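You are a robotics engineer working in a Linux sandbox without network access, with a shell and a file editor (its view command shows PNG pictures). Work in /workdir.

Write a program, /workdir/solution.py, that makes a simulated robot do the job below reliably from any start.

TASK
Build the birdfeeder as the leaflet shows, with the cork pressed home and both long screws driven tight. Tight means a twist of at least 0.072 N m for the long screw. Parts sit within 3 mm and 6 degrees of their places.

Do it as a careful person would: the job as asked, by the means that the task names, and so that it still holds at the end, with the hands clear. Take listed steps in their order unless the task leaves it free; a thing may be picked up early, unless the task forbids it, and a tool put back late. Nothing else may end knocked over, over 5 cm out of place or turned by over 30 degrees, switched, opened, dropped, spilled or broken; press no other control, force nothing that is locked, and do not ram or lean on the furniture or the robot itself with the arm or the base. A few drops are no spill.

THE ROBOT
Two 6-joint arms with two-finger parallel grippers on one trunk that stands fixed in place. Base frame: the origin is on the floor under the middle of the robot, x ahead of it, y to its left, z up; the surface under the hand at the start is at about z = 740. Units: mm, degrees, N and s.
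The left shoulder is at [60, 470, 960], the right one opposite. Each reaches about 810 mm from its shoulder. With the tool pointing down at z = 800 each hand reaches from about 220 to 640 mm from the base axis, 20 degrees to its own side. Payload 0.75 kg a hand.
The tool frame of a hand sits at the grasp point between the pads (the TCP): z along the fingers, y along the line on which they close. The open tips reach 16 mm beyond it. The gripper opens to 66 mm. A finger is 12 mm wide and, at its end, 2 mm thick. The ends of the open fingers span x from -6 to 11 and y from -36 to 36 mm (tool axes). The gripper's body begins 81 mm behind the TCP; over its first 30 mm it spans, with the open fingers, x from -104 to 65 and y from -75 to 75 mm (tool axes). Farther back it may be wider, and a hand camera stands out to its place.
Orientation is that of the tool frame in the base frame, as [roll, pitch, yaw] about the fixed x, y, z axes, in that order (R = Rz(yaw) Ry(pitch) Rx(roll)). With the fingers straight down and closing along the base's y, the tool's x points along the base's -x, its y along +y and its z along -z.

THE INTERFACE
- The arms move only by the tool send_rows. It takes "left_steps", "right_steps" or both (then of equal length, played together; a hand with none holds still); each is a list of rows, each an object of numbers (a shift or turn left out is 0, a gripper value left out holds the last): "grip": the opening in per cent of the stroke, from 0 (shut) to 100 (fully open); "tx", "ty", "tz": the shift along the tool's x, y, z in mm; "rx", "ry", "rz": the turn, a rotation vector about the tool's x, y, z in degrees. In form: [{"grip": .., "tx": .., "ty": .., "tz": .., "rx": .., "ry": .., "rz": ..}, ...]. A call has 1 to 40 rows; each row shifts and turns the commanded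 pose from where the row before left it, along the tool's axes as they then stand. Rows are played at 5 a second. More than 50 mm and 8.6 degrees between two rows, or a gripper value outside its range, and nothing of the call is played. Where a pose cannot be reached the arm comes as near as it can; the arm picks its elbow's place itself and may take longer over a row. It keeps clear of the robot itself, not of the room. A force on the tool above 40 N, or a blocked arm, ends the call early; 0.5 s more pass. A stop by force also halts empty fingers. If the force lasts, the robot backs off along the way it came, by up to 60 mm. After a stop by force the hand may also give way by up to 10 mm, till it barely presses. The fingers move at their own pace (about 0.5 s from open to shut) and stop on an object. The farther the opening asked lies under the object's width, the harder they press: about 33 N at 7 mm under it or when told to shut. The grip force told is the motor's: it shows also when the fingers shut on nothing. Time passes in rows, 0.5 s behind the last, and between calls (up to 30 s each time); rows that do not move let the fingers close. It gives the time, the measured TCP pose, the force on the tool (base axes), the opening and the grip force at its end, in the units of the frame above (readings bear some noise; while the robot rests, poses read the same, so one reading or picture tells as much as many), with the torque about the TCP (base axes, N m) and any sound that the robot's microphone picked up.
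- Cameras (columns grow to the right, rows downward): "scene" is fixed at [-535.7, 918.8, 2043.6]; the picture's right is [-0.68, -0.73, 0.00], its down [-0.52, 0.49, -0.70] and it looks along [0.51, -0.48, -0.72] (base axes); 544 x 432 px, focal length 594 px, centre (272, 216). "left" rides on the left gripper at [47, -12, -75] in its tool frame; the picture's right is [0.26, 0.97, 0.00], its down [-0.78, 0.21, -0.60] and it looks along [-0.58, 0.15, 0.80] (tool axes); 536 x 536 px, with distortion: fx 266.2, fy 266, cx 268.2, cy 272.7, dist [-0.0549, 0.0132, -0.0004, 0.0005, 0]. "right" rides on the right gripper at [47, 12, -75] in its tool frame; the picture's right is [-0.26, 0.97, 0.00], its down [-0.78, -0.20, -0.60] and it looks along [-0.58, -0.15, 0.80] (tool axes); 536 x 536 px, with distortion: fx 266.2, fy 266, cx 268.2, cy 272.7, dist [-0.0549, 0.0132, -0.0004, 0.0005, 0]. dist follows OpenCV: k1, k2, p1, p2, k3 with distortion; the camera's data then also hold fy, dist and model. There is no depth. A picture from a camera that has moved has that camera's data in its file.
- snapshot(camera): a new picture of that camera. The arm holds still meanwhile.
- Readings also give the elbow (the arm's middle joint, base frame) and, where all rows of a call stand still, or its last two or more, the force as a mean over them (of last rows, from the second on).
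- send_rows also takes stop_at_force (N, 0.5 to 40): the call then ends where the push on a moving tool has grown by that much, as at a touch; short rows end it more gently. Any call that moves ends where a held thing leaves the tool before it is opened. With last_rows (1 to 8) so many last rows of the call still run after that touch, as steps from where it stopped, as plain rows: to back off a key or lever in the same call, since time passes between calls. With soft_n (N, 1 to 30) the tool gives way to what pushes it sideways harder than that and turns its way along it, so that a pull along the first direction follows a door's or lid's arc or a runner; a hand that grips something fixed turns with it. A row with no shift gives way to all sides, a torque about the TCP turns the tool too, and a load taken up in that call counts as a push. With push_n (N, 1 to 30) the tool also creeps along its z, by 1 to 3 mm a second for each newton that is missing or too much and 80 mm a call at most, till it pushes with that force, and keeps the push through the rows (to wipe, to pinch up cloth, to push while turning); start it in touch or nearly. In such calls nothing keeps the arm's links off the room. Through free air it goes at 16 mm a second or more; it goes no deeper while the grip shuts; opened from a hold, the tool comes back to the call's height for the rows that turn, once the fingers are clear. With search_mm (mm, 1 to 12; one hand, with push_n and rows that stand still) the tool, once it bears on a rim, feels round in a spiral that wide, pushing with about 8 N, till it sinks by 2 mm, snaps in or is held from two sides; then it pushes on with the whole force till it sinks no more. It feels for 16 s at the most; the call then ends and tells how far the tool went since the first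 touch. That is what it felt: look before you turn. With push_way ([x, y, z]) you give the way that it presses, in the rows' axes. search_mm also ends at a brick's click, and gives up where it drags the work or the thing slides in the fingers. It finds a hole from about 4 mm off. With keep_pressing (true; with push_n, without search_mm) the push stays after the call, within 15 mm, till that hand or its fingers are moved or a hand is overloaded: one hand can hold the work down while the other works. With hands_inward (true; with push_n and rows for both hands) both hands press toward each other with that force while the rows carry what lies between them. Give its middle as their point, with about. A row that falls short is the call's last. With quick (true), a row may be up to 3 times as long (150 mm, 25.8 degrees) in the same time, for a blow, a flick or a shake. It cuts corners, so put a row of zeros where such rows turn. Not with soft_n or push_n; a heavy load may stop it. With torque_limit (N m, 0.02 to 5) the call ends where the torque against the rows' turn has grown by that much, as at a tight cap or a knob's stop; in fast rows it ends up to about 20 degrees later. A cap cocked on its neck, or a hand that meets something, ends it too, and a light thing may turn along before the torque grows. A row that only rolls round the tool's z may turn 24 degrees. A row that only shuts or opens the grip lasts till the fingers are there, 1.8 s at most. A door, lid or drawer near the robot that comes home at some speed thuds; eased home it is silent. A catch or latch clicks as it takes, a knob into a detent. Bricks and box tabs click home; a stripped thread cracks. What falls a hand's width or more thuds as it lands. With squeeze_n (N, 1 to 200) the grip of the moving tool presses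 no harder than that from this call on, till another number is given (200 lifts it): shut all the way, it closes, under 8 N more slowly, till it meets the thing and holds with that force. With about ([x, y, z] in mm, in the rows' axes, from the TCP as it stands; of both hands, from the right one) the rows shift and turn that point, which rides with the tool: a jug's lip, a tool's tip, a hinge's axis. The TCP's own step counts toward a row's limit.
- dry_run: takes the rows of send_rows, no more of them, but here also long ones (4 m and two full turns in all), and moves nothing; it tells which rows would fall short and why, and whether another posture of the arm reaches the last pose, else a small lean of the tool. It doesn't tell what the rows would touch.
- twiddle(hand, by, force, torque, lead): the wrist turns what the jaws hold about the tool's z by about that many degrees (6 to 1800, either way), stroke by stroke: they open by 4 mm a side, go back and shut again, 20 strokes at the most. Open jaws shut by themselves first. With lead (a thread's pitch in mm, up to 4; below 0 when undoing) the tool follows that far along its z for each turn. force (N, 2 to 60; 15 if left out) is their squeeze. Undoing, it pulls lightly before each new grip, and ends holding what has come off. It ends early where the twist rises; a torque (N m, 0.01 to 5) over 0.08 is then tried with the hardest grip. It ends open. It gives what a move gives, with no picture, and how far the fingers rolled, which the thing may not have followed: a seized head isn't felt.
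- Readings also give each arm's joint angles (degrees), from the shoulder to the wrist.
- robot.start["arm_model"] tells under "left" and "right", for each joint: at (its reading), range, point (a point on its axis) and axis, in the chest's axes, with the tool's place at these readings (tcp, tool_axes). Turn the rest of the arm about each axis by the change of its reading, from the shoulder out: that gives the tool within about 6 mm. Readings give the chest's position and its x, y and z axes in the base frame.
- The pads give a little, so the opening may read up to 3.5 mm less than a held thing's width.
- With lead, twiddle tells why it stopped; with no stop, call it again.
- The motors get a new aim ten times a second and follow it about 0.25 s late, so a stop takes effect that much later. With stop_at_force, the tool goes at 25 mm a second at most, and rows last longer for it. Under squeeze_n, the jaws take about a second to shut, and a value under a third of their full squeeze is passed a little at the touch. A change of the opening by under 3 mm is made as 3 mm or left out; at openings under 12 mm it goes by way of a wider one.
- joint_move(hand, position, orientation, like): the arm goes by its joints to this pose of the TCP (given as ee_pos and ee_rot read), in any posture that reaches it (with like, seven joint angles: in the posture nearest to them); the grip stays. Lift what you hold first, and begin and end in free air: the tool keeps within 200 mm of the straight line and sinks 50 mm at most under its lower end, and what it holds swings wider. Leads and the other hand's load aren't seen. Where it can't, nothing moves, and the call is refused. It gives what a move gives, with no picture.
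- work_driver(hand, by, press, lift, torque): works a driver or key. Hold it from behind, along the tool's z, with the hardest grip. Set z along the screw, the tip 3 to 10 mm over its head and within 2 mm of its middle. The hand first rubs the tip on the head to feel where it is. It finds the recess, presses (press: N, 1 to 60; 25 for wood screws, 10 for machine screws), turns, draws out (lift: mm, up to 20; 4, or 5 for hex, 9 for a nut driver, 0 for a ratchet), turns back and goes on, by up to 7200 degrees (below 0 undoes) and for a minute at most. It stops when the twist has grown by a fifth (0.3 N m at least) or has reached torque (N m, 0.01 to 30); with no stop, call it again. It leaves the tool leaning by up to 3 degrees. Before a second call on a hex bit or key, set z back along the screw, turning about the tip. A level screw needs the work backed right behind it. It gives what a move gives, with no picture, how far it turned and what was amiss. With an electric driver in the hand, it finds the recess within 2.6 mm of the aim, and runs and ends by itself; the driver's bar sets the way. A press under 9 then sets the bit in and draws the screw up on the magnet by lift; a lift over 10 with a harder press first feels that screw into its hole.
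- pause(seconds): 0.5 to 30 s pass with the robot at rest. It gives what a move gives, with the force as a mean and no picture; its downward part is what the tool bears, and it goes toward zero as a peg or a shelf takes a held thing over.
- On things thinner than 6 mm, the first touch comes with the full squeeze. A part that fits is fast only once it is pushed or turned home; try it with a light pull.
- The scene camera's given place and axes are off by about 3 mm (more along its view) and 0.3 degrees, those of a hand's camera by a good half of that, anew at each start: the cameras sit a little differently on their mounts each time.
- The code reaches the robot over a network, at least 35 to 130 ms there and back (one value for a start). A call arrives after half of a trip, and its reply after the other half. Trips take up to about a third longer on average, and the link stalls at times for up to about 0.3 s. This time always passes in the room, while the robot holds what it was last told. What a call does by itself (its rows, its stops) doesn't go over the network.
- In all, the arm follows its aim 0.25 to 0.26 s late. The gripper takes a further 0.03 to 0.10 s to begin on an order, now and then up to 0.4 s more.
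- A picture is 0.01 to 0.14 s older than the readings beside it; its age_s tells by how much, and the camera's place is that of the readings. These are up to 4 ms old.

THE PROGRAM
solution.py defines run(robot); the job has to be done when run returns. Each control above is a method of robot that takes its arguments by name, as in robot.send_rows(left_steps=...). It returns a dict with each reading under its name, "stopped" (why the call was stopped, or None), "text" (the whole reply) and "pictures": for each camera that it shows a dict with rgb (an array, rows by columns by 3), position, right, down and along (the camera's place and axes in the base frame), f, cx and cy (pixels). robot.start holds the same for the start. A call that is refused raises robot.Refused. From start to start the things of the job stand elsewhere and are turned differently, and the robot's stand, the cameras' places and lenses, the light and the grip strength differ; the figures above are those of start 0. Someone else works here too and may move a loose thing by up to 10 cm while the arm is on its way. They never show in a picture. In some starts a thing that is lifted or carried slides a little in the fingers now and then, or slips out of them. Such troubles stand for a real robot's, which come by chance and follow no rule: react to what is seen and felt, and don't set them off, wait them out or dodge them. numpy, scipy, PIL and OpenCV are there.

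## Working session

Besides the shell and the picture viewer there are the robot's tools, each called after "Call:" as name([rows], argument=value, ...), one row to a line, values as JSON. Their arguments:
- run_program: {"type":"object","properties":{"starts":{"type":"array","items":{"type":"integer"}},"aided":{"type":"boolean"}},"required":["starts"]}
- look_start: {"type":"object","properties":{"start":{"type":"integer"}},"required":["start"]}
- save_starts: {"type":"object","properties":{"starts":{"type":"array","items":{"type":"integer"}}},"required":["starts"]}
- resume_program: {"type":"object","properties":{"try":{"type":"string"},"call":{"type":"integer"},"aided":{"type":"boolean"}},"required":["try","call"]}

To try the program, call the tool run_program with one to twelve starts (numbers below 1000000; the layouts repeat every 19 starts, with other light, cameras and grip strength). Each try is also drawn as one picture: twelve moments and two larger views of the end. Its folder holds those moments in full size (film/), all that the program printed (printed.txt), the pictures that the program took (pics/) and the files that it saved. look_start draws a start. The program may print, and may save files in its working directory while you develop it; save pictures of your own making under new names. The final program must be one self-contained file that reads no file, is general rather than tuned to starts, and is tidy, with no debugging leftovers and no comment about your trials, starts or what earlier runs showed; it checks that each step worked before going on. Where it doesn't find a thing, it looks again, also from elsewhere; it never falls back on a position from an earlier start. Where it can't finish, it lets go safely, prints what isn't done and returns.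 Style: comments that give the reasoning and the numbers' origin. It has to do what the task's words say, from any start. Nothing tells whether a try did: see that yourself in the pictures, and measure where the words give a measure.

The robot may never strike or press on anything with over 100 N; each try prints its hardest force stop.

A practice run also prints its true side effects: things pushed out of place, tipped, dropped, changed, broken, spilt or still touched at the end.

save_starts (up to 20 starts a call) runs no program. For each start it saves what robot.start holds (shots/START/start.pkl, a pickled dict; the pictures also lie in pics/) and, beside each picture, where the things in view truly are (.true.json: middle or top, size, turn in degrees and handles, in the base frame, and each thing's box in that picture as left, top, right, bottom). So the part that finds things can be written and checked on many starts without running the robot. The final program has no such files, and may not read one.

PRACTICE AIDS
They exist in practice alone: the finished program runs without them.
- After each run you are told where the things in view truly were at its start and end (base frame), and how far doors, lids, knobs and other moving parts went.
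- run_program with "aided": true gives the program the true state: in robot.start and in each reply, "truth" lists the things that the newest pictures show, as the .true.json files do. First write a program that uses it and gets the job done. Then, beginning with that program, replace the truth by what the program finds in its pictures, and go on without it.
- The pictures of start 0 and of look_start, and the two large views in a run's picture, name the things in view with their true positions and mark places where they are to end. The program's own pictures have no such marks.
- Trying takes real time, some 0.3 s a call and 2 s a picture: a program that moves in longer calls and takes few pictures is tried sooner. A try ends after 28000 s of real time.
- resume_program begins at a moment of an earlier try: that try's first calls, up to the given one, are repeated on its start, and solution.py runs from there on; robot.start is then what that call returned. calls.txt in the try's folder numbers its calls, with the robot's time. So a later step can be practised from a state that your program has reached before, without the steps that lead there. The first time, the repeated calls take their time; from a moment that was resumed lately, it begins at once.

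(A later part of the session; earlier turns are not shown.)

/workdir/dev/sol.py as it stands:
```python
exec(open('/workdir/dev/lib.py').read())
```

```bash
cd /workdir; cat src/e_view.py; cat src/j_survey.py
```

```text
# ----------------------------------------------------------------------------
# Pictures: a thing's pose is measured by laying its shape's edges on the picture's edges.
# ----------------------------------------------------------------------------
def given_pose(picture):
    axes = np.c_[picture['right'], picture['down'], picture['along']]
    return pose(picture['position'], Rotation.from_matrix(axes).as_matrix())


class Lens:
    def __init__(self, picture):
        self.size = np.asarray(picture['rgb']).shape[1::-1]
        self.focal = np.array([picture['f'], picture.get('fy', picture['f'])], float)
        self.centre = np.array([picture['cx'], picture['cy']], float)
        self.dist = np.array(picture.get('dist', np.zeros(5)), float)

    def project(self, points):
        z = np.maximum(points[:, 2], 1.0)
        x, y = np.clip(points[:, 0] / z, -2, 2), np.clip(points[:, 1] / z, -2, 2)
        k1, k2, p1, p2, k3 = self.dist
        r2 = x * x + y * y
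        gain = 1 + r2 * (k1 + r2 * (k2 + r2 * k3))
        return np.stack([x * gain + 2 * p1 * x * y + p2 * (r2 + 2 * x * x),
                         y * gain + 2 * p2 * x * y + p1 * (r2 + 2 * y * y)], 1) * self.focal + self.centre

    def rays(self, pixels):
        matrix = np.array([[self.focal[0], 0, self.centre[0]], [0, self.focal[1], self.centre[1]], [0, 0, 1]])
        return np.c_[cv2.undistortPoints(np.asarray(pixels, float)[:, None], matrix, self.dist)[:, 0], np.ones(len(pixels))]


class Edges:
    """Samples of a shape's edges as a camera sees them from the pose T."""

    def __init__(self, lens, rows, T, step):
        self.rows = rows
        points = apply(T, rows[:, :3])
        self.pixel = lens.project(points)
        flow = np.stack([lens.project(points + 0.01 * T[:3, k]) - self.pixel for k in range(3)], 1) * 100
        along = np.einsum('nk,nkp->np', rows[:, 3:6], flow)
        self.normal = unit(along) @ np.array([[0., 1], [-1, 0]])
        across = np.einsum('nkp,np->nk', flow, self.normal)
        # Pixels across the edge for each unit of a twist in the shape's axes.
        self.J = np.c_[across, np.cross(rows[:, :3], across)]
        # Samples closer than 4 pixels share their noise.
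        self.share = np.minimum(np.linalg.norm(along, axis=1) * step / 4, 1.5)
        self.zoom = np.linalg.norm(across, axis=1)

    def weights(self, trust):
        """A sample scatters by 0.6 pixels; a whole line is off by 0.15 pixels and 0.08 mm besides, and a
        round thing's outline, which its shading blurs, by twice that."""
        weight = trust * self.share / 0.6 ** 2
        line = np.unique(self.rows[:, 12], return_inverse=True)[1]
        bias = np.hypot(0.15, 0.08 * self.zoom) * (1 + (self.rows[:, 12] < 0))
        return weight / (1 + np.bincount(line, weight)[line] * bias ** 2)


class Viewpoint:
    """A hand's camera at the joint angles q, with the picture's area that its own fingers cover."""

    def __init__(self, arm, q, width):
        self.arm, self.lens, self.q = arm, arm.lens, q
        self.blocked = np.ones(self.lens.size[::-1], np.uint8)
        self.blocked[4:-4, 4:-4] = 0
        for points in arm.fingers(width):
            # Grown by 1.2 mm for the camera's uncertain place on the hand.
            grown = np.vstack([points + s * 1.2 * axis for s in SIGNS for axis in (EX, EY, EZ)])
            self.cover(self.blocked, apply(inv(arm.camera_on_hand()), grown))

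    def cover(self, mask, points):
        """Marks the outline of a convex body, given by points in the camera's frame, with a rim of 2 pixels."""
        outline = cv2.convexHull((points[:, :2] / np.maximum(points[:, 2:], 3)).astype(np.float32))[:, 0]
        outline = np.linspace(outline, np.roll(outline, -1, 0), 5, endpoint=False, axis=1).reshape(-1, 2)
        outline = np.rint(self.lens.project(np.c_[outline, np.ones(len(outline))] * 10)).astype(np.int32)
        cv2.fillPoly(mask, [outline], 1)
        cv2.polylines(mask, [outline], True, 1, 5)

    def pose(self):
        return self.arm.pose(self.q) @ self.arm.camera_on_hand()

    def locate(self):
        T, J = self.arm.locate(self.q)
        T = T @ self.arm.camera_on_hand()
        J[:, self.arm.block.start + 18:self.arm.block.start + 24] += adjoint(T)
        return T, J

    def shows(self, points):
        """Which points, in the camera's frame, fall on the free part of the picture."""
        u, v = np.clip(np.rint(self.lens.project(points)).astype(int), 0, np.array(self.lens.size) - 1).T
        return (points[:, 2] > 10) & (self.blocked[v, u] == 0)

    def visible(self, shape, T, screens=(), stride=1):
        """The edge samples in sight; screens are other shapes with their poses in the camera's frame."""
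        eye = inv(T)[:3, 3]
        rows = shape.edges(eye)[::stride]
        rows = rows[self.shows(apply(T, rows[:, :3]))]
        lifted = rows[:, :3] + 0.4 * unit(eye - rows[:, :3]) + 0.2 * (rows[:, 6:9] + rows[:, 9:12])
        for other, To, margin in [(shape, T, -0.15)] + [(other, To, 0.3) for other, To in screens]:
            if len(rows):
                back = inv(To)
                keep = ~other.hides(back[:3, 3], apply(back @ T, lifted), margin)
                rows, lifted = rows[keep], lifted[keep]
        return rows


class Match:
    """A fitted pose in the camera's frame. weight and pull: the normal equations of the edges alone.
    support: the share of the expected edges that the picture shows there. length: those, in pixels."""

    def __init__(self, T, weight, pull, support, length):
        self.T, self.weight, self.pull, self.support, self.length = T, weight, pull, support, length


class View(Viewpoint):
    def __init__(self, arm, picture, q, width):
        super().__init__(arm, q, width)
        self.image = cv2.GaussianBlur(np.asarray(picture['rgb'], np.float32), (0, 0), 0.6)
        # Most of a picture is plain, so its median slope is the camera's grain.
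        slope = np.linalg.norm(self.image[::4, 2::4] - self.image[::4, :-2:4][:, :self.image[:, 2::4].shape[1]], axis=2) / 2
        self.grain = float(np.median(slope[self.blocked[::4, 2::4] == 0]))

    def colours(self):
        """How well each pixel fits each colour class, from 0 to 255. The log ratios of red to green and of
        green to blue do not depend on the light; the grey of table and wall gives the camera's cast."""
        log = np.log(self.image + 6)
        u, v = log[..., 0] - log[..., 1], log[..., 1] - log[..., 2]
        grey = (np.abs(u - 0.04) < 0.15) & (np.abs(v - 0.09) < 0.15) & (self.image[..., 1] > 50) & (self.blocked == 0)
        u, v = (u - np.median(u[grey]), v - np.median(v[grey])) if grey.sum() > 2000 else (u - 0.04, v - 0.09)

        def ramp(value, none, full):
            return np.clip((value - none) / (full - none), 0, 1)

        fits = {'wood': ramp(u, 0.22, 0.34) * ramp(v - u, -0.3, -0.1) * ramp(v - u, 0.35, 0.22),
                'pale': ramp(v, 0.08, 0.2) * ramp(u, 0, 0.08) * ramp(u, 0.4, 0.3) * ramp(v - u, 0.4, 0.25),
                'green': ramp(u, -0.06, -0.16) * ramp(v, 0, 0.1), 'red': ramp(u - v, 0.3, 0.6),
                'grey': ramp(np.hypot(u, v), 0.26, 0.12)}
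        return {name: np.uint8(255 * fit) for name, fit in fits.items()}

    def edgels(self):
        """The picture's edge pixels: the row and column of each, its ray, that of the next along its edge, and its clearness."""
        gx, gy = (cv2.Sobel(self.image, cv2.CV_32F, dx, 1 - dx, scale=1 / 8) for dx in (1, 0))
        xx, xy, yy = (gx * gx).sum(2), (gx * gy).sum(2), (gy * gy).sum(2)
        slope, across = np.sqrt(xx + yy), np.arctan2(2 * xy, xx - yy) / 2
        v, u = np.nonzero((slope > 1.5 + 1.5 * self.grain) & (self.blocked == 0))
        cos, sin, here = np.cos(across[v, u]), np.sin(across[v, u]), slope[v, u]
        du, dv = np.rint(cos).astype(int), np.rint(sin).astype(int)
        crest = (here > slope[v - dv, u - du]) & (here >= slope[v + dv, u + du])
        strength = here[crest] - 1 - 1.2 * self.grain
        return ((v[crest], u[crest]), self.lens.rays(np.c_[u, v][crest]), self.lens.rays(np.c_[u - sin, v + cos][crest]),
                strength / (strength + 6))

    def slopes(self, edges, reach):
        """The colour's slope across each sample, from -reach to reach pixels in half pixels."""
        steps = np.arange(-reach - 0.5, reach + 0.6, 0.5)
        along = edges.normal @ np.array([[0., 1], [-1, 0]])
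        profile = 0
        for side in (-1.2, 0, 1.2):
            at = ((edges.pixel + side * along)[:, None] + steps[:, None] * edges.normal[:, None]).astype(np.float32)
            profile = profile + cv2.remap(self.image, at, None, cv2.INTER_CUBIC, borderMode=cv2.BORDER_REPLICATE) / 3
        return np.linalg.norm(profile[:, 2:] - profile[:, :-2], axis=2)

    def peaks(self, edges, reach):
        """The places of the slope's peaks across each sample, and how clearly each is an edge (0 to 1)."""
        slope = self.slopes(edges, reach + 0.5)
        before, here, after = slope[:, :-2], slope[:, 1:-1], slope[:, 2:]
        strength = np.where((here > before) & (here >= after), np.maximum(here - 1 - 1.2 * self.grain, 0), 0)
        offset = 0.25 * (before - after) / np.minimum(before - 2 * here + after, -1e-6)
        return np.arange(-reach, reach + 0.1, 0.5) + np.clip(offset, -0.25, 0.25), strength / (strength + 6)

    def nearest(self, edges, tolerance):
        offset, clear = self.peaks(edges, int(2 * tolerance + 1))
        trust = clear / (1 + (offset / tolerance) ** 2) ** 2
        best = np.arange(len(trust)), trust.argmax(1)
        return offset[best], trust[best]

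    def refine(self, shape, T, rows, expected, prior, tolerances):
        """Gauss-Newton steps; the prior holds what the edges leave free."""
        for tolerance in tolerances:
            edges = Edges(self.lens, rows, T, shape.step)
            offset, trust = self.nearest(edges, tolerance)
            weight = edges.weights(trust) * min(1, 0.8 / tolerance) ** 2
            H, pull = edges.J.T @ (weight[:, None] * edges.J), edges.J.T @ (weight * offset)
            step = np.linalg.solve(H + prior, pull - prior @ to_twist(inv(expected) @ T))
            T = T @ from_twist(step)
        shown = trust @ edges.share
        return Match(T, H, pull - H @ step, shown / max(edges.share.sum(), 1e-6) / self.arm.clarity, 4 * shown)

    def match(self, shape, expected, doubt, screens=(), guess=None, search=8.0):
        """The best fit near the expected pose, whose covariance is doubt. Parallel edges make many wrong
        fits, so poses are drawn at random around the best so far, up to some `search` pixels, till that
        brings nothing better: once where the doubt spans two pixels, four times where it spans eight."""
        T = expected if guess is None else guess
        prior = np.linalg.inv(doubt + np.diag(spread(0.05, 0.02) ** 2))
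        random = np.random.default_rng(0)
        best, idle, patience = -np.inf, 0, 1
        while idle < patience:
            rows = self.visible(shape, T, screens)
            if len(rows) < 8:
                return None
            few = rows[::1 + len(rows) // 250]
            edges = Edges(self.lens, few, T, shape.step * len(rows) / len(few))
            moves = edges.J.T @ edges.J / len(few)
            scatter = np.linalg.inv(prior / 4 + moves / search ** 2)
            wide = math.sqrt(np.trace(moves @ scatter))
            starts = [T] + (self.draw(edges, T, scatter, moves, wide, random) if wide > 1.5 else [])
            fits = [self.refine(shape, start, few, expected, prior, (2, 1.3, 0.8)) for start in starts]
            errors = [to_twist(inv(expected) @ fit.T) for fit in fits]
            # One standard deviation against the prior counts as much as a pixel and a half of edge.
            merit = [fit.length * len(rows) / len(few) - 1.5 * e @ prior @ e for fit, e in zip(fits, errors)]
            idle = 0 if max(merit) > best + 0.03 * abs(max(merit)) + 1 else idle + 1
            best, T, patience = max(best, *merit), fits[int(np.argmax(merit))].T, min(int(wide / 4), 4)
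        rows = self.visible(shape, T, screens)
        return self.refine(shape, T, rows, expected, prior, (1, 0.7, 0.7)) if len(rows) >= 8 else None

    def draw(self, edges, T, scatter, moves, wide, random):
        """Up to four distinct poses that lay the samples on edges, each draw narrower than the one before."""
        reach = int(2 * wide + 3)
        clear = self.peaks(edges, reach)[1].astype(np.float32)
        twists = random.standard_normal((2000, 6)) @ np.linalg.cholesky(scatter).T * random.uniform(0.2, 1, (2000, 1))
        for blur, count in ((max(wide / 8, 1), 16), (max(wide / 16, 0.8), 10), (0.7, 4)):
            table = cv2.GaussianBlur(cv2.dilate(clear, np.ones((1, 1 + 2 * int(2 * blur)))), (0, 1), 2 * blur)
            place = np.clip(np.rint(2 * (twists @ edges.J.T + reach)).astype(int), 0, table.shape[1] - 1)
            twists, best = twists[np.argsort(-(table[np.arange(len(table)), place] @ edges.share))], []
            while len(best) < count and len(twists):
                best.append(twists[0])
                twists = twists[(((twists - best[-1]) @ moves) * (twists - best[-1])).sum(1) > (1.5 * blur) ** 2]
            narrow = np.linalg.cholesky(np.linalg.inv(np.linalg.inv(scatter) + moves / blur ** 2))
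            twists = np.repeat(best, 100, 0) + random.standard_normal((100 * len(best), 6)) @ narrow.T * 0.7
        return [T @ from_twist(twist) for twist in best]


# ----------------------------------------------------------------------------
# The survey: views from above, which calibrate the arms on the base and cover the table.
# ----------------------------------------------------------------------------
LOW, HIGH = (170, -500), (750, 590)   # the corners of the table's part that is within reach
CELLS = np.array([(x, y, TABLE + 15.0) for x in range(LOW[0] + 10, HIGH[0], 25) for y in range(LOW[1], HIGH[1], 25)])
# Large and plain things first: each hides its own edges from the search for the next.
STOCK = ((LEAFLET, 1), (ROOF, 1), (DRIVER, 1), (DRIVER_BLOCK, 1), (SCREW_BLOCK, 1), (PERCH_RACK, 1), (GABLE, 2), (WEDGE, 1),
         (PANE_RACK, 1), (PERCH, 2), (CORK, 1), (HANGER, 1))


def lying(kind, mm, degrees):
    """The deviations of a thing that rests on the table; a round one has no yaw to be unsure of."""
    return spread((mm, mm, 0.2), (0.1, 0.1, degrees if kind.symmetry > 15 else 0.1))


class Survey:
    def __init__(self, bench):
        self.bench, self.views, self.base = bench, [], None
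        self.seen = np.zeros(len(CELLS))
        self.outlooks = {hand: self.draw_outlooks(hand) for hand in bench.hands}

    def draw_outlooks(self, hand):
        """Viewpoints drawn at random high over the hand's side: joints, how well each cell shows, camera."""
        space, random, found = Space(hand, UNSEEN), np.random.default_rng(1), []
        point = Viewpoint(hand, hand.q, OPENING)
        while len(found) < 400:
            x, y, z, yaw, pitch, roll = random.uniform((200, -20, 1010, -130, -25, -20), (560, 560, 1090, 130, 35, 20))
            point.q = hand.joints_for(pose((x, y * hand.side, z), facing(yaw, pitch, roll)), margin=12)
            if point.q is not None and point.q[4] > 25 and abs(point.q[3]) < 70 and space.room(point.q, OPENING) >= BERTH:
                found.append((point.q, self.quality(point), point.pose()))
        return found

    @staticmethod
    def quality(point):
        """For each cell: 1 where a millimetre of it covers 0.6 pixels or more."""
        T = point.pose()
        sight = CELLS - T[:3, 3]
        density = point.lens.focal[0] ** 2 * -sight[:, 2] / np.linalg.norm(sight, axis=1) ** 3
        return np.minimum(density / 0.6 ** 2, 1) * point.shows(apply(inv(T), CELLS))

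    def view_from(self, hand, merit):
        """Takes a picture from the outlook of most merit for the way there. None is used twice."""
        outlooks = self.outlooks[hand]
        outlooks.sort(key=lambda outlook: merit(*outlook) / (1 + np.abs(outlook[0] - hand.q).max() / 250))
        q = outlooks.pop()[0]
        self.bench.make_way(hand, [q])
        self.bench.travel(hand, q, OPENING)
        self.views.append(self.bench.snap(hand))
        self.seen += self.quality(self.views[-1])
        return self.views[-1]

    def calibrate(self, hand):
        """Four views of the base from unlike postures. Till then the camera may be 6 degrees off, so the
        base is searched for in each picture anew. A sharp camera gives it a support of 0.7."""
        point, postures, supports = Viewpoint(hand, hand.q, OPENING), [], []
        middle = np.linalg.norm(CELLS[:, :2] - (460, 20), axis=1) < 200

        def merit(q, cells, camera):
            if self.base is None:
                return np.minimum(cells, np.maximum(1.2 - self.seen, 0.1))[middle].sum()
            points = apply(inv(camera) @ self.base.T, BASE.shape.wire[::20])
            unlike = min([80] + [np.linalg.norm((q - p) * (1, 1, 1, 1.5, 1.5, 0.5)) for p in postures])
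            return point.shows(points).mean() ** 3 / np.linalg.norm(points.mean(0)) * unlike

        for _ in range(9):
            support = self.sight_base(self.view_from(hand, merit))
            if support:
                postures.append(hand.q)
                supports.append(support)
            if len(postures) == 4:
                hand.clarity = min(np.median(supports) / 0.7, 1.0)
                return
        raise Trouble(f'the {hand.name} camera did not find the base')

    def sight_base(self, view):
        """The support for the base in the view, or 0. Wrong fits stay under 0.4; a blurred right one has 0.45."""
        centre, span = (np.array([460, 20]), 200) if self.base is None else (self.base.T[:2, 3], 110)
        for T, _ in Chart([view], centre - span, centre + span, blur=4).places(BASE, 2):
            guess, doubt = inv(view.pose()) @ T, np.diag(spread(20, 5) ** 2)
            match = view.match(BASE.shape, guess, doubt, search=12)
            if match and match.support > 0.42 and match.length > 500:
                if self.base is None:
                    self.base = self.bench.add(BASE, T, lying(BASE, 30, 10))
                elif np.linalg.norm((T - self.base.T)[:2, 3]) > 45:
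                    self.base.put(None, T, lying(BASE, 30, 10))
                turned = abs(wrap(yaw_of(T) - yaw_of(self.base.T))) > 90
                return match.support * (self.bench.absorb([view], self.base, match.T @ flat(0, 0, 0, 180 * turned)) > 0)
        return 0

    def cover(self, hand, wanted, worth):
        """More views while one brings that many cells nearer to what is wanted of each."""
        def gain(q, cells, camera):
            return np.minimum(cells, np.maximum(wanted - self.seen, 0)).sum()

        while max(gain(*outlook) for outlook in self.outlooks[hand]) > worth:
            view = self.view_from(hand, gain)
            if self.base.parent is None and not self.base.lost:
                self.bench.absorb([view], self.base)

    def examine(self, kind, T, thing=None):
        """The support that the four best views give to a thing near that pose, and the pose that they fit."""
        sights = []
        for view in self.views:
            expected, screens = inv(view.pose()) @ T, self.bench.screens(view, thing)[:-1]
            rows = view.visible(kind.shape, expected, screens, stride=4)
            if len(rows) > 3:
                sights.append((Edges(view.lens, rows, expected, 4 * kind.shape.step).share.sum(), view, expected, screens))
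        shown, due, twist = 1e-6, 100.0, np.zeros(6)
        for _, view, expected, screens in sorted(sights, key=lambda sight: -sight[0])[:4]:
            match = view.match(kind.shape, expected, np.diag(spread((4, 4, 1.5), (0.4, 0.4, 3)) ** 2), screens)
            if match:
                shown, due = shown + match.length, due + match.length / max(match.support, 1e-3)
                twist += match.length * to_twist(inv(expected) @ match.T)
        return shown / due, T @ from_twist(twist / shown * (1, 1, 0, 0, 0, 1))

    def fits_in(self, kind, T):
        """No two things share a place, but for a driver's shaft and the hole in its block."""
        drivers = self.bench.of(DRIVER) if kind is DRIVER_BLOCK else []
        if drivers and np.abs(np.abs(apply(inv(T), drivers[0].pose()[:3, 3])[:2]) - (41.5, 0)).max() > 12:
            return False
        return all(gap(kind.shape, T, thing.shape, thing.pose(), 0) > -3.5
                   for thing in self.bench.things if not thing.missing() and thing not in drivers)

    def find(self, kind, count, low=LOW, high=HIGH):
        """Up to that many poses of things of the kind that are not known yet."""
        known = [(thing.shape, thing.pose()) for thing in self.bench.things if not thing.missing()]
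        if kind is LEAFLET:
            places = Chart(self.views, (600, -100), (900, 450), known, reach=220).places(kind, 12, (-125, -55))
        else:
            places = Chart(self.views, low, high, known).places(kind, 12)
        turns = (0, 180) if kind is GABLE else (0,)
        rated = []
        for T, score in places:
            # A clear favourite needs no rivals; the leaflet's long edge leaves it free to slide.
            sure = sum(support > 1.5 * kind.least for _, support, _ in rated) >= count
            if score < 0.04 or sure and score < (0.8 if kind is LEAFLET else 0.9) * places[count - 1][1]:
                break
            support, T = max((self.examine(kind, T @ flat(0, 0, 0, yaw)) for yaw in turns), key=lambda fit: fit[0])
            if support > kind.least and self.fits_in(kind, T):
                rated.append((score * support ** 2, support, T))
        found = []
        for merit, support, T in sorted(rated, key=lambda rating: -rating[0]):
            note('find', kind.name, merit / support ** 2, support, T[:3, 3], yaw_of(T))  # DEV
            if all(gap(kind.shape, T, kind.shape, other, 0) >= 0 and np.linalg.norm((T - other)[:3, 3]) > 10 for other in found):
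                found.append(T)
        return found[:count]

    def fill(self, holder):
        """Racks and blocks tell where their contents stand; the close look before a grasp confirms it."""
        add = self.bench.add
        if holder.kind is PANE_RACK:
            for s in SIGNS:
                add(PANE, pose((0, s * 30, 7.8)), spread((2, 0.5, 0.3), (1, 0.1, 0.3)), holder)
        elif holder.kind is SCREW_BLOCK:
            for s in SIGNS:
                add(SCREW, pose((s * 25, 0, 6)), spread(0.4, (0.25, 0.25, 0.1)), holder)
        elif holder.kind is DRIVER_BLOCK:
            driver, = self.bench.of(DRIVER)
            x = math.copysign(41.5, apply(inv(holder.T), driver.T[:3, 3])[0])
            driver.put(holder, pose((x, 0, 6)), spread(1, (0.7, 0.7, 3)))
            add(HAND_DRIVER, pose((-x, 0, 0)), spread(1, 1), holder)

    def take_stock(self):
        """Finds everything; while something is missing the table is covered more densely."""
        bench = self.bench
        bench.park(bench.right)
        for wanted in (1.8, 3.0, 4.2):
            for hand in bench.hands:
                if wanted < 2:
                    self.calibrate(hand)
                self.cover(hand, wanted * (CELLS[:, 1] > (0 if hand is bench.left else -np.inf)), 25)
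                bench.park(hand)
            for kind, count in STOCK:
                if len(bench.of(kind)) < count and (kind is not DRIVER_BLOCK or bench.of(DRIVER)):
                    for T in self.find(kind, count - len(bench.of(kind))):
                        self.fill(bench.add(kind, T, lying(kind, 3, 2)))
            missing = [kind.name for kind, count in STOCK if len(bench.of(kind)) < count]
            if not missing:
                bench.unseen, self.views = [], []
                return
        raise Trouble('not found: ' + ', '.join(missing))

    def find_again(self, thing):
        """Looks for a thing that did not show where it was thought to be: there and around first, then everywhere."""
        last, bench = thing.pose()[:2, 3], self.bench
        self.views, self.seen = [], np.zeros(len(CELLS))
        for reach, wanted in ((170, 1.8), (300, 2.5), (1200, 3.0)):
            near = np.abs(CELLS[:, :2] - last).max(1) < reach
            for hand in sorted(bench.hands, key=lambda hand: -hand.side * last[1]):
                if hand.held is None:
                    self.cover(hand, wanted * near, 0.08 * min(near.sum(), 300))
            thing.lost = False
            support, T = self.examine(thing.kind, thing.pose(), thing)
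            note('still', thing.kind.name, support)  # DEV
            if support > 1.2 * thing.kind.least:
                thing.T = thing.T @ inv(thing.pose()) @ T
                bench.belief.loosen(thing.block, lying(thing.kind, 2, 2))
                return
            thing.lost = True
            for T in self.find(thing.kind, 1, np.maximum(last - reach, LOW), np.minimum(last + reach, HIGH)):
                thing.put(None, T, lying(thing.kind, 3, 2))
                thing.lost = False
                return
        raise Trouble(f'the {thing.kind.name} is lost')
```

```bash
cd /workdir; grep -n "=====\|TROUBLE\|heard\|slide" runs/029_start80/notes.txt | head -50; cat dev/ov.py; cat dev/ck.py
```

```text
24: 31   82 ===== the base
28: 34  116   slide wedge 365 275 [-6. -0.]
30: 36  120   slide wedge 351 244 [-6. -0.]
51: 60  183 ===== the base
55: 65  210   slide cork 136 3 [102.  0.]
57: 67  214   slide cork 145 1 [90. 0.]
65: 80  240   slide cork 153 12 [50. 0.]
66: 80  240 ===== the base
70: 83  251   slide base 583 345 [-6. -0.]
72: 86  256   slide base 235 176 [6. 0.]
77: 95  278   slide base 608 345 [-6. -0.]
79: 95  278 ===== the perch
82: 98  293   slide perch 360 358 [6. 0.]
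84:100  296   slide perch 353 332 [6. 0.]
89:105  304   slide perch 184 185 [6. 0.]
93:109  317   slide perch 413 398 [6. 0.]
97:112  321   slide perch 384 363 [6. 0.]
102:115  326   slide perch 348 338 [6. 0.]
107:121  334   slide perch 516 505 [6. 0.]
109:121  334 ===== the perch
112:124  349   slide perch 92 128 [78. 0.]
114:124  349 ===== the perch
117:128  363   slide perch 156 173 [26. 0.]
119:128  363 ===== the perch
122:130  366   slide perch 159 180 [22. 0.]
124:130  366 ===== the perch
127:132  370   slide perch 178 192 [22. 0.]
129:132  370 ===== the perch
132:134  374   slide perch 153 176 [26. 0.]
134:134  374 ===== the perch
137:136  377   slide perch 156 174 [22. 0.]
139:136  377 ===== the perch
142:138  380   slide perch 153 172 [26. 0.]
144:138  380 ===== the perch
147:140  384   slide perch 157 177 [22. 0.]
149:140  384 ===== the perch
152:142  389   slide perch 164 178 [22. 0.]
154:142  389 ===== the perch
"python dev/ov.py RUN n1,n2 [zoom] [names] -> tmp/a.png: fitted edges over the pictures, cropped to the last thing fitted"
exec(open('/workdir/dev/sv.py').read())
run=glob.glob('/workdir/runs/'+sys.argv[1]+'*')[0]; L=load(run); F=[]
with open(run+'/fits.pk','rb') as f:
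    while True:
        try: F.append(pickle.load(f))
        except EOFError: break
first=int(open(run+'/notes.txt').readline().split()[0]) if L[0][2]['t']>0 else 0
K={k.name:k for k in globals().values() if isinstance(k,Kind)}
size=int(sys.argv[3]) if len(sys.argv)>3 else 700
both=len(sys.argv)>4
from fake import Fake
b=Bench(Fake(globals(),0)); ims=[]
for n in map(int,sys.argv[2].split(',')):
    (nm,p),=unpack(L[n-first][2])['pictures'].items(); h=getattr(b,nm); h.lens=Lens(p)
    v=View(h,p,h.q,66); v.blocked[:]=0
    fits=[(K[k].shape,T if T is not None else E) for m,k,E,T in F if m==n]
    px=v.lens.project(apply(fits[-1][1],fits[-1][0].corners)) if fits else np.array([[0,0],[536,536.]])
    c=(px.min(0)+px.max(0))/2; r=min(max(np.ptp(px,axis=0).max()/2+25,60),268); c=np.clip(c,r,536-r); sc=size/(2*r)
    M=np.array([[-sc,0,size/2+sc*c[0]],[0,-sc,size/2+sc*c[1]]])
    raw=cv2.warpAffine(np.asarray(p['rgb'])[:,:,::-1],M,(size,size),flags=cv2.INTER_CUBIC)
    g=np.percentile(raw,97); raw=(np.clip(raw/max(g,60),0,1)**.7*255).astype(np.uint8); im=raw.copy()
    for i,(sh,T) in enumerate(fits):
        rows=v.visible(sh,T,[f for j,f in enumerate(fits) if j!=i])
        for u,w in v.lens.project(apply(T,rows[:,:3]))@M[:,:2].T+M[:,2]:
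            cv2.circle(im,(int(round(u)),int(round(w))),1,[(0,255,255),(255,255,0),(0,255,0),(255,0,255)][(len(fits)-1-i)%4],-1)
    cv2.putText(im,f'{n} {nm}',(3,16),0,.6,(0,255,255)); ims+=[raw,im] if both else [im]
sheet(ims,min(len(ims),max(1,1500//size)),'/workdir/tmp/a.png')
"load a checkpoint offline: job, L, first = open_ck('019',438); view(n) gives the picture of call n as a View"
import sys; sys.path.insert(0,'/workdir/dev')
import sol, harness, wrap as W
from sol import *
def open_ck(run,n):
    global L,first,job
    run=glob.glob('/workdir/runs/'+run+'*')[0]; L=W.load(run)
    first=int(open(run+'/notes.txt').readline().split()[0]) if L[0][2]['t']>0 else 0
    job=harness.restore(f'{run}/ck{n}.pk',None); return job,L,first
def view(n):
    (nm,p),=W.unpack(L[n-first][2])['pictures'].items(); h=getattr(job.bench,nm)
    w=next(l[2][nm+'_grip_width'] for l in L[n-first::-1] if nm+'_grip_width' in l[2])
    return View(h,p,h.solve(given_pose(p)@inv(h.mount)),w)
def crop(v,things,centre,r=40,size=480,draw=True):
    c=v.lens.project(apply(inv(v.pose()),[centre]))[0]; sc=size/(2*r)
    M=np.array([[-sc,0,size/2+sc*c[0]],[0,-sc,size/2+sc*c[1]]])
    im=cv2.warpAffine(np.clip(v.image,0,255).astype(np.uint8)[:,:,::-1],M,(size,size),flags=cv2.INTER_CUBIC)
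    for i,t in enumerate(things if draw else []):
        T=inv(v.pose())@t.pose(); rows=v.visible(t.shape,T,job.bench.screens(v,t)[:-1])
        for u,w in v.lens.project(apply(T,rows[:,:3]))@M[:,:2].T+M[:,2]:
            cv2.circle(im,(int(round(u)),int(round(w))),2,[(0,255,255),(255,255,0),(0,0,255),(255,0,255)][i%4],-1)
    return im
```

```bash
cd /workdir; cat src/c_parts.py; cat src/i_find.py
```

```text
# ----------------------------------------------------------------------------
# The kit. Sizes are in mm, measured in close pictures of the parts. A thing's frame lies in the
# middle of its underside as it stands, with x along the feeder's ridge (a perch's: on its axis).
# ----------------------------------------------------------------------------
TABLE = 740.0
SIGNS = (-1, 1)
FLOOR = 16.0                     # the tray's floor
GABLE_X = 75.0                   # gables and screws stand this far from the middle
GABLE_HEIGHT = 100.0
RIDGE = FLOOR + GABLE_HEIGHT + 18.2   # the top of the roof's ridge board
FOOT = 2.2                       # the hanger's foot
SCREW_LENGTH, SCREW_HEAD = 132.0, 4.0
THREAD = FLOOR + SCREW_LENGTH - SCREW_HEAD - RIDGE - FOOT   # a screw stands on the floor and is driven this far


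def on_table(x, y, z):
    """Edges on the table are lost in their own shadow."""
    return z < 0.5


def base_shape():
    prisms = [box(-110, 110, -75, 75, 0, FLOOR)]
    for s in SIGNS:
        prisms += [box(-110, 110, s * 67, s * 75, FLOOR, 28), box(s * 102, s * 110, -67, 67, FLOOR, 28),
                   box(s * 59.5, s * 65.5, -56.5, 56.5, FLOOR, 25), box(s * 84.5, s * 90.5, -56.5, 56.5, FLOOR, 25),
                   box(-59.5, 59.5, s * 20.8, s * 25.2, FLOOR, 21)]
        for t in SIGNS:
            prisms += [box(s * 65.5, s * 84.5, t * 50.5, t * 56.5, FLOOR, 25), box(s * 86, s * 110, t * 75, t * 107.3, 0, 10),
                       box(s * 86, s * 110, t * 80.7, t * 87.5, 10, 20), box(s * 86, s * 110, t * 100.5, t * 107.3, 10, 20),
                       box(s * 103, s * 110, t * 87.5, t * 100.5, 10, 20)]
    return Shape(prisms, [((s * GABLE_X, 0, FLOOR), EZ, 2.7, True) for s in SIGNS], skip=on_table)


def gable_shape():
    """The grooves, 4.4 wide and 6 deep, are in the +x face."""
    def outline(*ys):
        return [(ys[-1], 0), (ys[0], 0)] + [(y, min(100, 100 - 0.462 * (abs(y) - 22))) for y in ys]

    prisms = [Prism(outline(-50, -22, 22, 50), 0, -9, 3), Prism(outline(-34, -22, 22, 34), 0, 3, 9)]
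    for s in SIGNS:
        prisms += [Prism(outline(s * 38.4, s * 50), 0, 3, 9), box(3, 9, s * 34, s * 38.4, 0, 22.5)]
    return Shape(prisms, [((0, 0, 100), EZ, 3.35, True)], step=2.5)


def roof_shape():
    prisms = [box(-110, 110, -22, 22, 24.2, 42)]
    prisms += [Prism([(s * 22, 24.2), (s * 73.9, 0), (s * 74, 6.7), (s * 22, 31.1)], 0, -110, 110) for s in SIGNS]
    return Shape(prisms, [((x, 0, 42), EZ, r, True) for x, r in ((-GABLE_X, 3.7), (0, 13.5), (GABLE_X, 3.7))])


def hanger_shape():
    prisms, rings = [box(-60.4, 60.4, -11.9, 11.9, 35.6, 37.6), drum(12.5, 1, -2.4, 2.4, (49.7, 0))], []
    for s in SIGNS:
        prisms += [box(s * 60.4, s * 62.4, -11.9, 11.9, 0, 37.6), box(s * 62.4, s * 88, -11.9, 11.9, 0, FOOT)]
        rings += [((s * GABLE_X, 0, FOOT), EZ, 3.5, True), ((0, s * 2.4, 49.7), s * EY, 12.5, False),
                  ((0, s * 2.4, 49.7), s * EY, 7.9, True)]
    return Shape(prisms, rings, step=2)


def driver_shape():
    """From the bit's tip up: shaft, nose with the way bar, rounded body with a black pad on each x face."""
    c, r = 14.8, 6.2
    prisms = [Prism([(20.7, c), (c, 20.7), (-c, 20.7), (-20.7, c), (-20.7, -c), (-c, -20.7), (c, -20.7), (20.7, -c)],
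                    2, 113, 219.5, False),
              drum(14, 2, 90, 113), drum(3, 2, 0, 90), box(-4.5, 4.5, -24, 24, 91, 102, False)]
    rods, lines = [((0, 0, 96), (0, 0, 112), 14.1, 14.1), ((0, 0, 20), (0, 0, 84), 3.1, 3.1)], []
    for s, t in itertools.product(SIGNS, SIGNS):
        z = 166.2 + t * (53.8 - r)
        rods += [((s * c, t * c, 112.4 + r), (s * c, t * c, 220 - r), r, r, (s, t, 0)),
                 ((s * c, -c, z), (s * c, c, z), r, r, (s, 0, t)), ((-c, s * c, z), (c, s * c, z), r, r, (0, s, t))]
        lines += [((s * 21, t * 13.6, 126.2), (s * 21, t * 13.6, 190.5), s * EX, s * EX),
                  ((s * 21, -13.6, 158.3 + t * 32.2), (s * 21, 13.6, 158.3 + t * 32.2), s * EX, s * EX)]
    return Shape(prisms, (), rods, lines, step=2.5)


def pane_rack_shape():
    rails = [box(-84.8, 84.8, s * 30 + t * 2.4, s * 30 + t * 10, 7.6, 27.8) for s in SIGNS for t in SIGNS]
    return Shape([box(-84.8, 84.8, -49.7, 49.7, 0, 7.6)] + rails, skip=on_table)


def perch_rack_shape():
    prisms = [box(-62.3, 62.3, -5.8, 5.8, 0, 4.8)]
    for s in SIGNS:
        prisms += [box(s * 62.3, s * 78, -45, 45, 0, 9.7)]
        prisms += [box(s * 62.3, s * 78, c + t * 7.2, c + t * 11.6, 9.7, 15.7) for c in (-28.2, 28.2) for t in SIGNS]
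    return Shape(prisms, skip=on_table)


class Kind:
    """colour: its class in View.colours. least: the support below which a fit is taken for chance, some 0.7
    of what a right one has. mass: kg, from its volume. symmetry: the turn about z that leaves it the same.
    lift: how far it must rise to come clear of a rack. entry: how deep it goes into its seat.
    rests: the poses in which it is found on the table."""

    def __init__(self, name, shape, colour, least, mass=0.0, symmetry=180, lift=25, entry=0, rests=(np.eye(4),)):
        self.name, self.shape, self.colour, self.least, self.mass = name, shape, colour, least, mass
        self.symmetry, self.lift, self.entry, self.rests = symmetry, lift, entry, rests


BASE = Kind('base', base_shape(), 'wood', 0.45, 0.35)
WEDGE = Kind('wedge', Shape([Prism([(-20, 0), (20, 0), (20, 12.7), (0, 31.8), (-20, 12.7)], 0, -59, 59)], step=2),
             'wood', 0.2, 0.05, entry=9)
PERCH = Kind('perch', Shape([drum(6, 0, -102, 102)], [((s * 102, 0, 0), s * EX, 6, False) for s in SIGNS],
                            [((-102, 0, 0), (102, 0, 0), 6, 6)], step=2),
             'pale', 0.28, 0.015, entry=10, rests=(pose((0, 0, 6)), pose((0, 0, 15.7))))
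GABLE = Kind('gable', gable_shape(), 'wood', 0.3, 0.09, symmetry=360, entry=9)
PANE = Kind('pane', Shape([box(-71.4, 71.4, -1.5, 1.5, 0, 68)], step=2.5,
                          skip=lambda x, y, z: (np.abs(x) > 68) & (np.abs(z - 34) > 31)),
            'grey', 0.22, 0.035, lift=32, entry=72)
ROOF = Kind('roof', roof_shape(), 'green', 0.4, 0.2, entry=6)
CORK = Kind('cork', Shape([drum(17, 2, 12, 23.3), drum(11.3, 2, 0, 12)],
                          [((0, 0, 23.2), EZ, 16.9, False), ((0, 0, 12.3), -EZ, 16.9, False)],
                          [((0, 0, 13), (0, 0, 22), 17, 17)], step=1.5), 'pale', 0.28, 0.005, symmetry=15, entry=12)
HANGER = Kind('hanger', hanger_shape(), 'grey', 0.25, 0.1)
SCREW = Kind('screw', Shape([drum(2, 2, 0, 128), drum(4.5, 2, 128, 132)],
                            [((0, 0, 131.8), EZ, 4.4, False), ((0, 0, 128), -EZ, 4.4, False), ((0, 0, 0.5), -EZ, 2.1, False)],
                            [((0, 0, 2), (0, 0, 127), 2.35, 2.35), ((0, 0, 128), (0, 0, 132), 4.5, 4.5)], step=2),
             'grey', 0.18, 0.013, symmetry=15, lift=68, entry=RIDGE + FOOT - FLOOR)
DRIVER = Kind('driver', driver_shape(), 'red', 0.18, 0.3, lift=78, rests=(pose((0, 0, 6)),))
PANE_RACK = Kind('pane rack', pane_rack_shape(), 'pale', 0.33)
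PERCH_RACK = Kind('perch rack', perch_rack_shape(), 'pale', 0.3)
SCREW_BLOCK = Kind('screw block', Shape([box(-46, 46, -20.3, 20.3, 0, 62)], skip=on_table), 'pale', 0.3)
DRIVER_BLOCK = Kind('driver block', Shape([box(-96, 96, -32, 32, 0, 70)],
                                          [((s * 41.5, 0, 70), EZ, 4, True) for s in SIGNS], skip=on_table), 'pale', 0.3)
HAND_DRIVER = Kind('hand driver', Shape([drum(18, 2, 90, 197), drum(3, 2, 70, 90)]), 'pale', 1.0)
LEAFLET = Kind('leaflet', Shape([Prism([(-96, 0), (96, 0), (57, 265)], 0, -210, 210, False)], step=6,
                                lines=[((s * 211, -93, 5), (s * 211, 55, 261), (0, -0.87, 0.5), s * EX) for s in SIGNS]
                                + [((-211, -93.5, 4.5), (211, -93.5, 4.5), (0, -0.87, 0.5), (0, -0.87, 0.5))]),
               'grey', 0.3, symmetry=360)

# Where the leaflet puts each part, in the base's frame.
SEATS = {
    WEDGE: [flat(0, 0, FLOOR)],
    PERCH: [flat(0, s * 94, 16) for s in SIGNS],
    GABLE: [flat(-GABLE_X, 0, FLOOR), flat(GABLE_X, 0, FLOOR, 180)],
    PANE: [flat(0, 36.2, FLOOR + 22.5), flat(0, -36.2, FLOOR + 22.5, 180)],
    ROOF: [flat(0, 0, RIDGE - 42)],
    CORK: [flat(0, 0, RIDGE - 12)],
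    HANGER: [flat(0, 0, RIDGE)],
    SCREW: [flat(s * GABLE_X, 0, FLOOR) for s in SIGNS],
}


# ----------------------------------------------------------------------------
# Finding things. Edges and colours of several views are laid on level planes over the table: at a
# thing's own height the views agree. Its pattern is then slid and turned over these planes.
# ----------------------------------------------------------------------------
CELL, STOREY = 3.0, 4.0   # mm between the cells, and between the planes


@functools.lru_cache(None)
def pattern(kind, rest):
    """In a resting pose: points of the level edges seen from above with their tangents, points inside the
    thing, and points around it."""
    shape, T, random = kind.shape, kind.rests[rest], np.random.default_rng(0)
    eye = apply(inv(T), (0, 0, 5000))
    rows = shape.edges(eye)
    rows = rows[~shape.hides(eye, rows[:, :3] + unit(eye) + 0.2 * (rows[:, 6:9] + rows[:, 9:12]))]
    points, tangents = apply(T, rows[:, :3]), rows[:, 3:6] @ T[:3, :3].T
    level = random.permutation(np.flatnonzero(np.abs(tangents[:, 2]) < 0.5))[:110]
    cloud = shape.middle + (shape.half + 12) * random.uniform(-1, 1, (40000, 3))
    placed = apply(T, cloud)
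    placed[:, 2] = np.rint(placed[:, 2] / (2 * STOREY)) * 2 * STOREY
    depth = np.where(placed[:, 2] > 0, shape.distance(apply(inv(T), placed)), np.inf)
    return points[level], tangents[level], placed[depth < -1.2][:30], placed[(depth > 7) & (depth < 12)][:30]


class Chart:
    """The evidence of some views for things whose middle lies between the corners low and high. What the
    known solids cover counts as unseen, so that nothing is found twice."""

    def __init__(self, views, low, high, known=(), reach=125.0, blur=2.0):
        self.views, self.blur, self.rim = views, blur, int(reach / CELL)
        self.low = np.array(low, float)
        self.size = 4 * ((np.array(high) - self.low) // (4 * CELL)).astype(int) + 4
        self.corner, self.extent = self.low - self.rim * CELL, self.size + 2 * self.rim
        self.cameras, self.free, self.memory, rows = [view.pose() for view in views], [], {}, []
        for view, T in zip(views, self.cameras):
            blocked = view.blocked.copy()
            for shape, at in known:
                for prism in shape.prisms:
                    points = apply(inv(T) @ at, prism.corners)
                    if points[:, 2].max() > 10:
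                        view.cover(blocked, points)
            self.free.append(1 - blocked)
            pixel, ray, onward, clear = view.edgels
            ray, onward = ray @ T[:3, :3].T, onward @ T[:3, :3].T
            use = (ray[:, 2] < -0.25) & (blocked[pixel] == 0)
            run = ray[use, :2] / -ray[use, 2:]
            step = onward[use, :2] / -onward[use, 2:] - run
            angle, length = 2 * np.arctan2(step[:, 1], step[:, 0]), np.linalg.norm(step, axis=1) * clear[use]
            rows.append(np.float32(np.c_[np.tile(T[:3, 3], (len(run), 1)), run, length * np.cos(angle), length * np.sin(angle)]))
        self.edgels = np.vstack(rows)

    @staticmethod
    def trust(drop, run):
        """The weight of a sight that runs so far sideways for each millimetre that it drops."""
        return (drop > 20) * np.minimum(330 / np.maximum(drop, 20), 1.2) ** 2 / (1 + (run ** 2).sum(1)) ** 1.5

    def lay_out(self, images, z):
        """The weighted sum of an image for each view over a plane. Every fourth cell is projected."""
        if ('sights', z) not in self.memory:
            coarse = -(-self.extent // 4)
            grid = self.corner + CELL * (4 * np.stack(np.indices(coarse), -1).reshape(-1, 2) + 1.5)
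            self.memory['sights', z] = sights = []
            for view, T in zip(self.views, self.cameras):
                drop, points = T[2, 3] - TABLE - z, apply(inv(T), np.c_[grid, np.full(len(grid), TABLE + z)])
                weight = self.trust(drop, (grid - T[:2, 3]) / max(drop, 20)) * (points[:, 2] > 10)
                sights.append([part.astype(np.float32).reshape(*coarse, -1) for part in (view.lens.project(points), weight)])
        total = 0
        for image, free, sight in zip(images, self.free, self.memory['sights', z]):
            pixels, weight = (cv2.resize(part, None, fx=4, fy=4) for part in sight)
            total = total + weight * cv2.remap(np.float32(image * free), pixels, None, cv2.INTER_LINEAR)
        return total[:self.extent[0], :self.extent[1]]

    def plane(self, name, z):
        """'seen': the sum of the views' weights. 'edges': two planes, for the cosine and the sine of twice
        an edge's heading, in which clutter cancels. Any other name: the share of that colour."""
        if (name, z) in self.memory:
            return self.memory[name, z]
        if name == 'seen':
            plane = self.lay_out([1] * len(self.views), z) + 0.12
        elif name == 'edges':
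            eye, run, drop = self.edgels[:, :2], self.edgels[:, 3:5], self.edgels[:, 2] - TABLE - z
            cell = np.rint((eye + run * drop[:, None] - self.corner) / CELL).astype(int)
            inside = ((cell >= 0) & (cell < self.extent)).all(1)
            weight = (self.trust(drop, run) * drop)[inside] * 2.5 * self.blur / CELL ** 2
            sums = [np.bincount(cell[inside] @ (self.extent[1], 1), weight * part, self.extent.prod())
                    for part in self.edgels[inside, 5:].T]
            plane = np.array([cv2.GaussianBlur(part.reshape(self.extent), (0, 0), self.blur / CELL) for part in sums])
            plane /= self.plane('seen', 2 * STOREY * round(z / (2 * STOREY)))
            plane = (plane / np.sqrt(0.3 + (plane ** 2).sum(0))).astype(np.float32)
        else:
            plane = self.lay_out([view.colours[name] for view in self.views], z) / 255 / self.plane('seen', z)
        self.memory[name, z] = plane
        return plane

    def scores(self, kind, rest, yaw):
        def add(total, plane, point, share):
            i, j = np.clip(np.rint(point[:2] / CELL).astype(int), -self.rim, self.rim) + self.rim
            cv2.scaleAdd(plane[i:i + self.size[0], j:j + self.size[1]], share, total, total)

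        points, tangents, inside, around = (p @ turn(EZ, yaw).T for p in pattern(kind, rest))
        edge, colour = np.zeros((2, *self.size), np.float32)
        for point, tangent in zip(points, tangents):
            angle = 2 * math.atan2(tangent[1], tangent[0])
            for plane, share in zip(self.plane('edges', STOREY * round(point[2] / STOREY)), (math.cos(angle), math.sin(angle))):
                add(edge, plane, point, share / len(points))
        for cloud, share in ((inside, 1), (around, -0.5)):
            for point in cloud:
                add(colour, self.plane(kind.colour, point[2]), point, share / len(cloud))
        return np.maximum(edge, 0) * np.maximum(colour, 0)

    def places(self, kind, count, yaws=(0, 180)):
        """The likeliest poses, best first, with their scores. The yaw goes in steps of 5 mm at the thing's ends."""
        yaws = np.arange(yaws[0], min(yaws[0] + kind.symmetry, yaws[1]), min(15, 300 / kind.shape.half[:2].max()))
        tries = list(itertools.product(range(len(kind.rests)), yaws))
        best, which = np.zeros(self.size, np.float32), np.zeros(self.size, int)
        for k, (rest, yaw) in enumerate(tries):
            score = self.scores(kind, rest, yaw)
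            which[score > best] = k
            best = np.maximum(best, score)
        peaks = np.argwhere((best == cv2.dilate(best, np.ones((9, 9)))) & (best > 0.005))
        found = []
        for peak in peaks[np.argsort(-best[tuple(peaks.T)])][:count]:
            rest, yaw = tries[which[tuple(peak)]]
            found.append((flat(*self.low + CELL * peak, TABLE, yaw) @ kind.rests[rest], best[tuple(peak)]))
        return found
```

```bash
cd /workdir; sed -n 1,24p runs/029_start80/notes.txt | cut -c1-150; sed -n 109,122p runs/029_start80/notes.txt | cut -c1-150; python dev/ov.py 029_start80 124,128,130 480 both
```

```text
 31   82 find leaflet 0.36 0.72 [793.9 299.8 740. ] -91.62
 31   82 find leaflet 0.37 0.41 [795.4 337.4 740. ] -92.44
 31   82 find leaflet 0.32 0.39 [791.8 259.2 740. ] -91.79
 31   82 find roof 0.32 0.71 [ 345.8 -277.5 740. ] 88.16
 31   82 find driver 0.34 0.51 [ 586.6 -331.3 746. ] 89.88
 31   82 find driver block 0.18 0.45 [ 584.4 -372.4 740. ] 90.53
 31   82 find driver block 0.14 0.40 [ 577.6 -372.4 740. ] 90.24
 31   82 find screw block 0.27 0.45 [ 587.6 -182.9 740. ] 90.99
 31   82 find perch rack 0.31 0.47 [371.1 291.7 740. ] 90.45
 31   82 find gable 0.30 0.52 [335.4 445. 740. ] -60.49
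 31   82 find gable 0.25 0.52 [456.5 491.7 740. ] -80.14
 31   82 find wedge 0.52 0.68 [312.1 91.1 740. ] 107.86
 31   82 find pane rack 0.33 0.48 [539.6 268.1 740. ] 90.34
 31   82 find perch 0.56 0.45 [464.2 293.3 746. ] 93.09
 31   82 find perch 0.08 0.34 [208.3 582.6 746. ] 90.23
 31   82 find perch 0.09 0.30 [231.5 568.1 746. ] 90.09
 31   82 find perch 0.09 0.30 [231.7 586.5 746. ] 90.12
 31   82 find perch 0.06 0.36 [232.7 483.2 746. ] 90.19
 31   82 find perch 0.06 0.34 [232.5 507.2 746. ] 90.23
 31   82 find perch 0.07 0.30 [212.1 554.7 746. ] 90.04
 31   82 find cork 0.60 0.50 [325.5 -8. 740. ] 0.00
 31   82 find hanger 0.23 0.45 [ 471.7 -257.1 740. ] 84.04
 31   82 find hanger 0.21 0.28 [360.6 312.9 740. ] 90.35
 31   82 ===== the base
121  334 ===== the perch
121  334 plan perch left cost 7.94 grasp [  0.  -37.4 -176.1]  goal [247.6 32.2 756. ] 89.74 0
124  349   see l perch  244 [ 0.29 -5.88 -0.08 -0.01 -0.01 0.04]
124  349   slide perch 92 128 [78. 0.]
124  349   see l perch  239 [ 4.46 -0.  -0.02 -0.  -0.01 0.01]
124  349 ===== the perch
124  349 plan perch left cost 7.32 grasp [-16.  0.  0.]  goal [247.2 31.7 756. ] 89.90 0
128  363   see l perch MOVED 0 > 240 [-3.24 2.99 -0.23 -0.  0.03 0.09]
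128  363   slide perch 156 173 [26. 0.]
128  363   see l perch  269 [ 1.18 0.05 -0.12 -0.  0.01 0.03]
128  363 ===== the perch
128  363 plan perch left cost 7.96 grasp [-16.  0.  0.]  goal [247.2 31.7 756. ] 89.90 0
130  366   see l perch MOVED 0 > 263 [-1.9  2.38 -0.12 -0.  0.01 0.04]
130  366   slide perch 159 180 [22. 0.]
```

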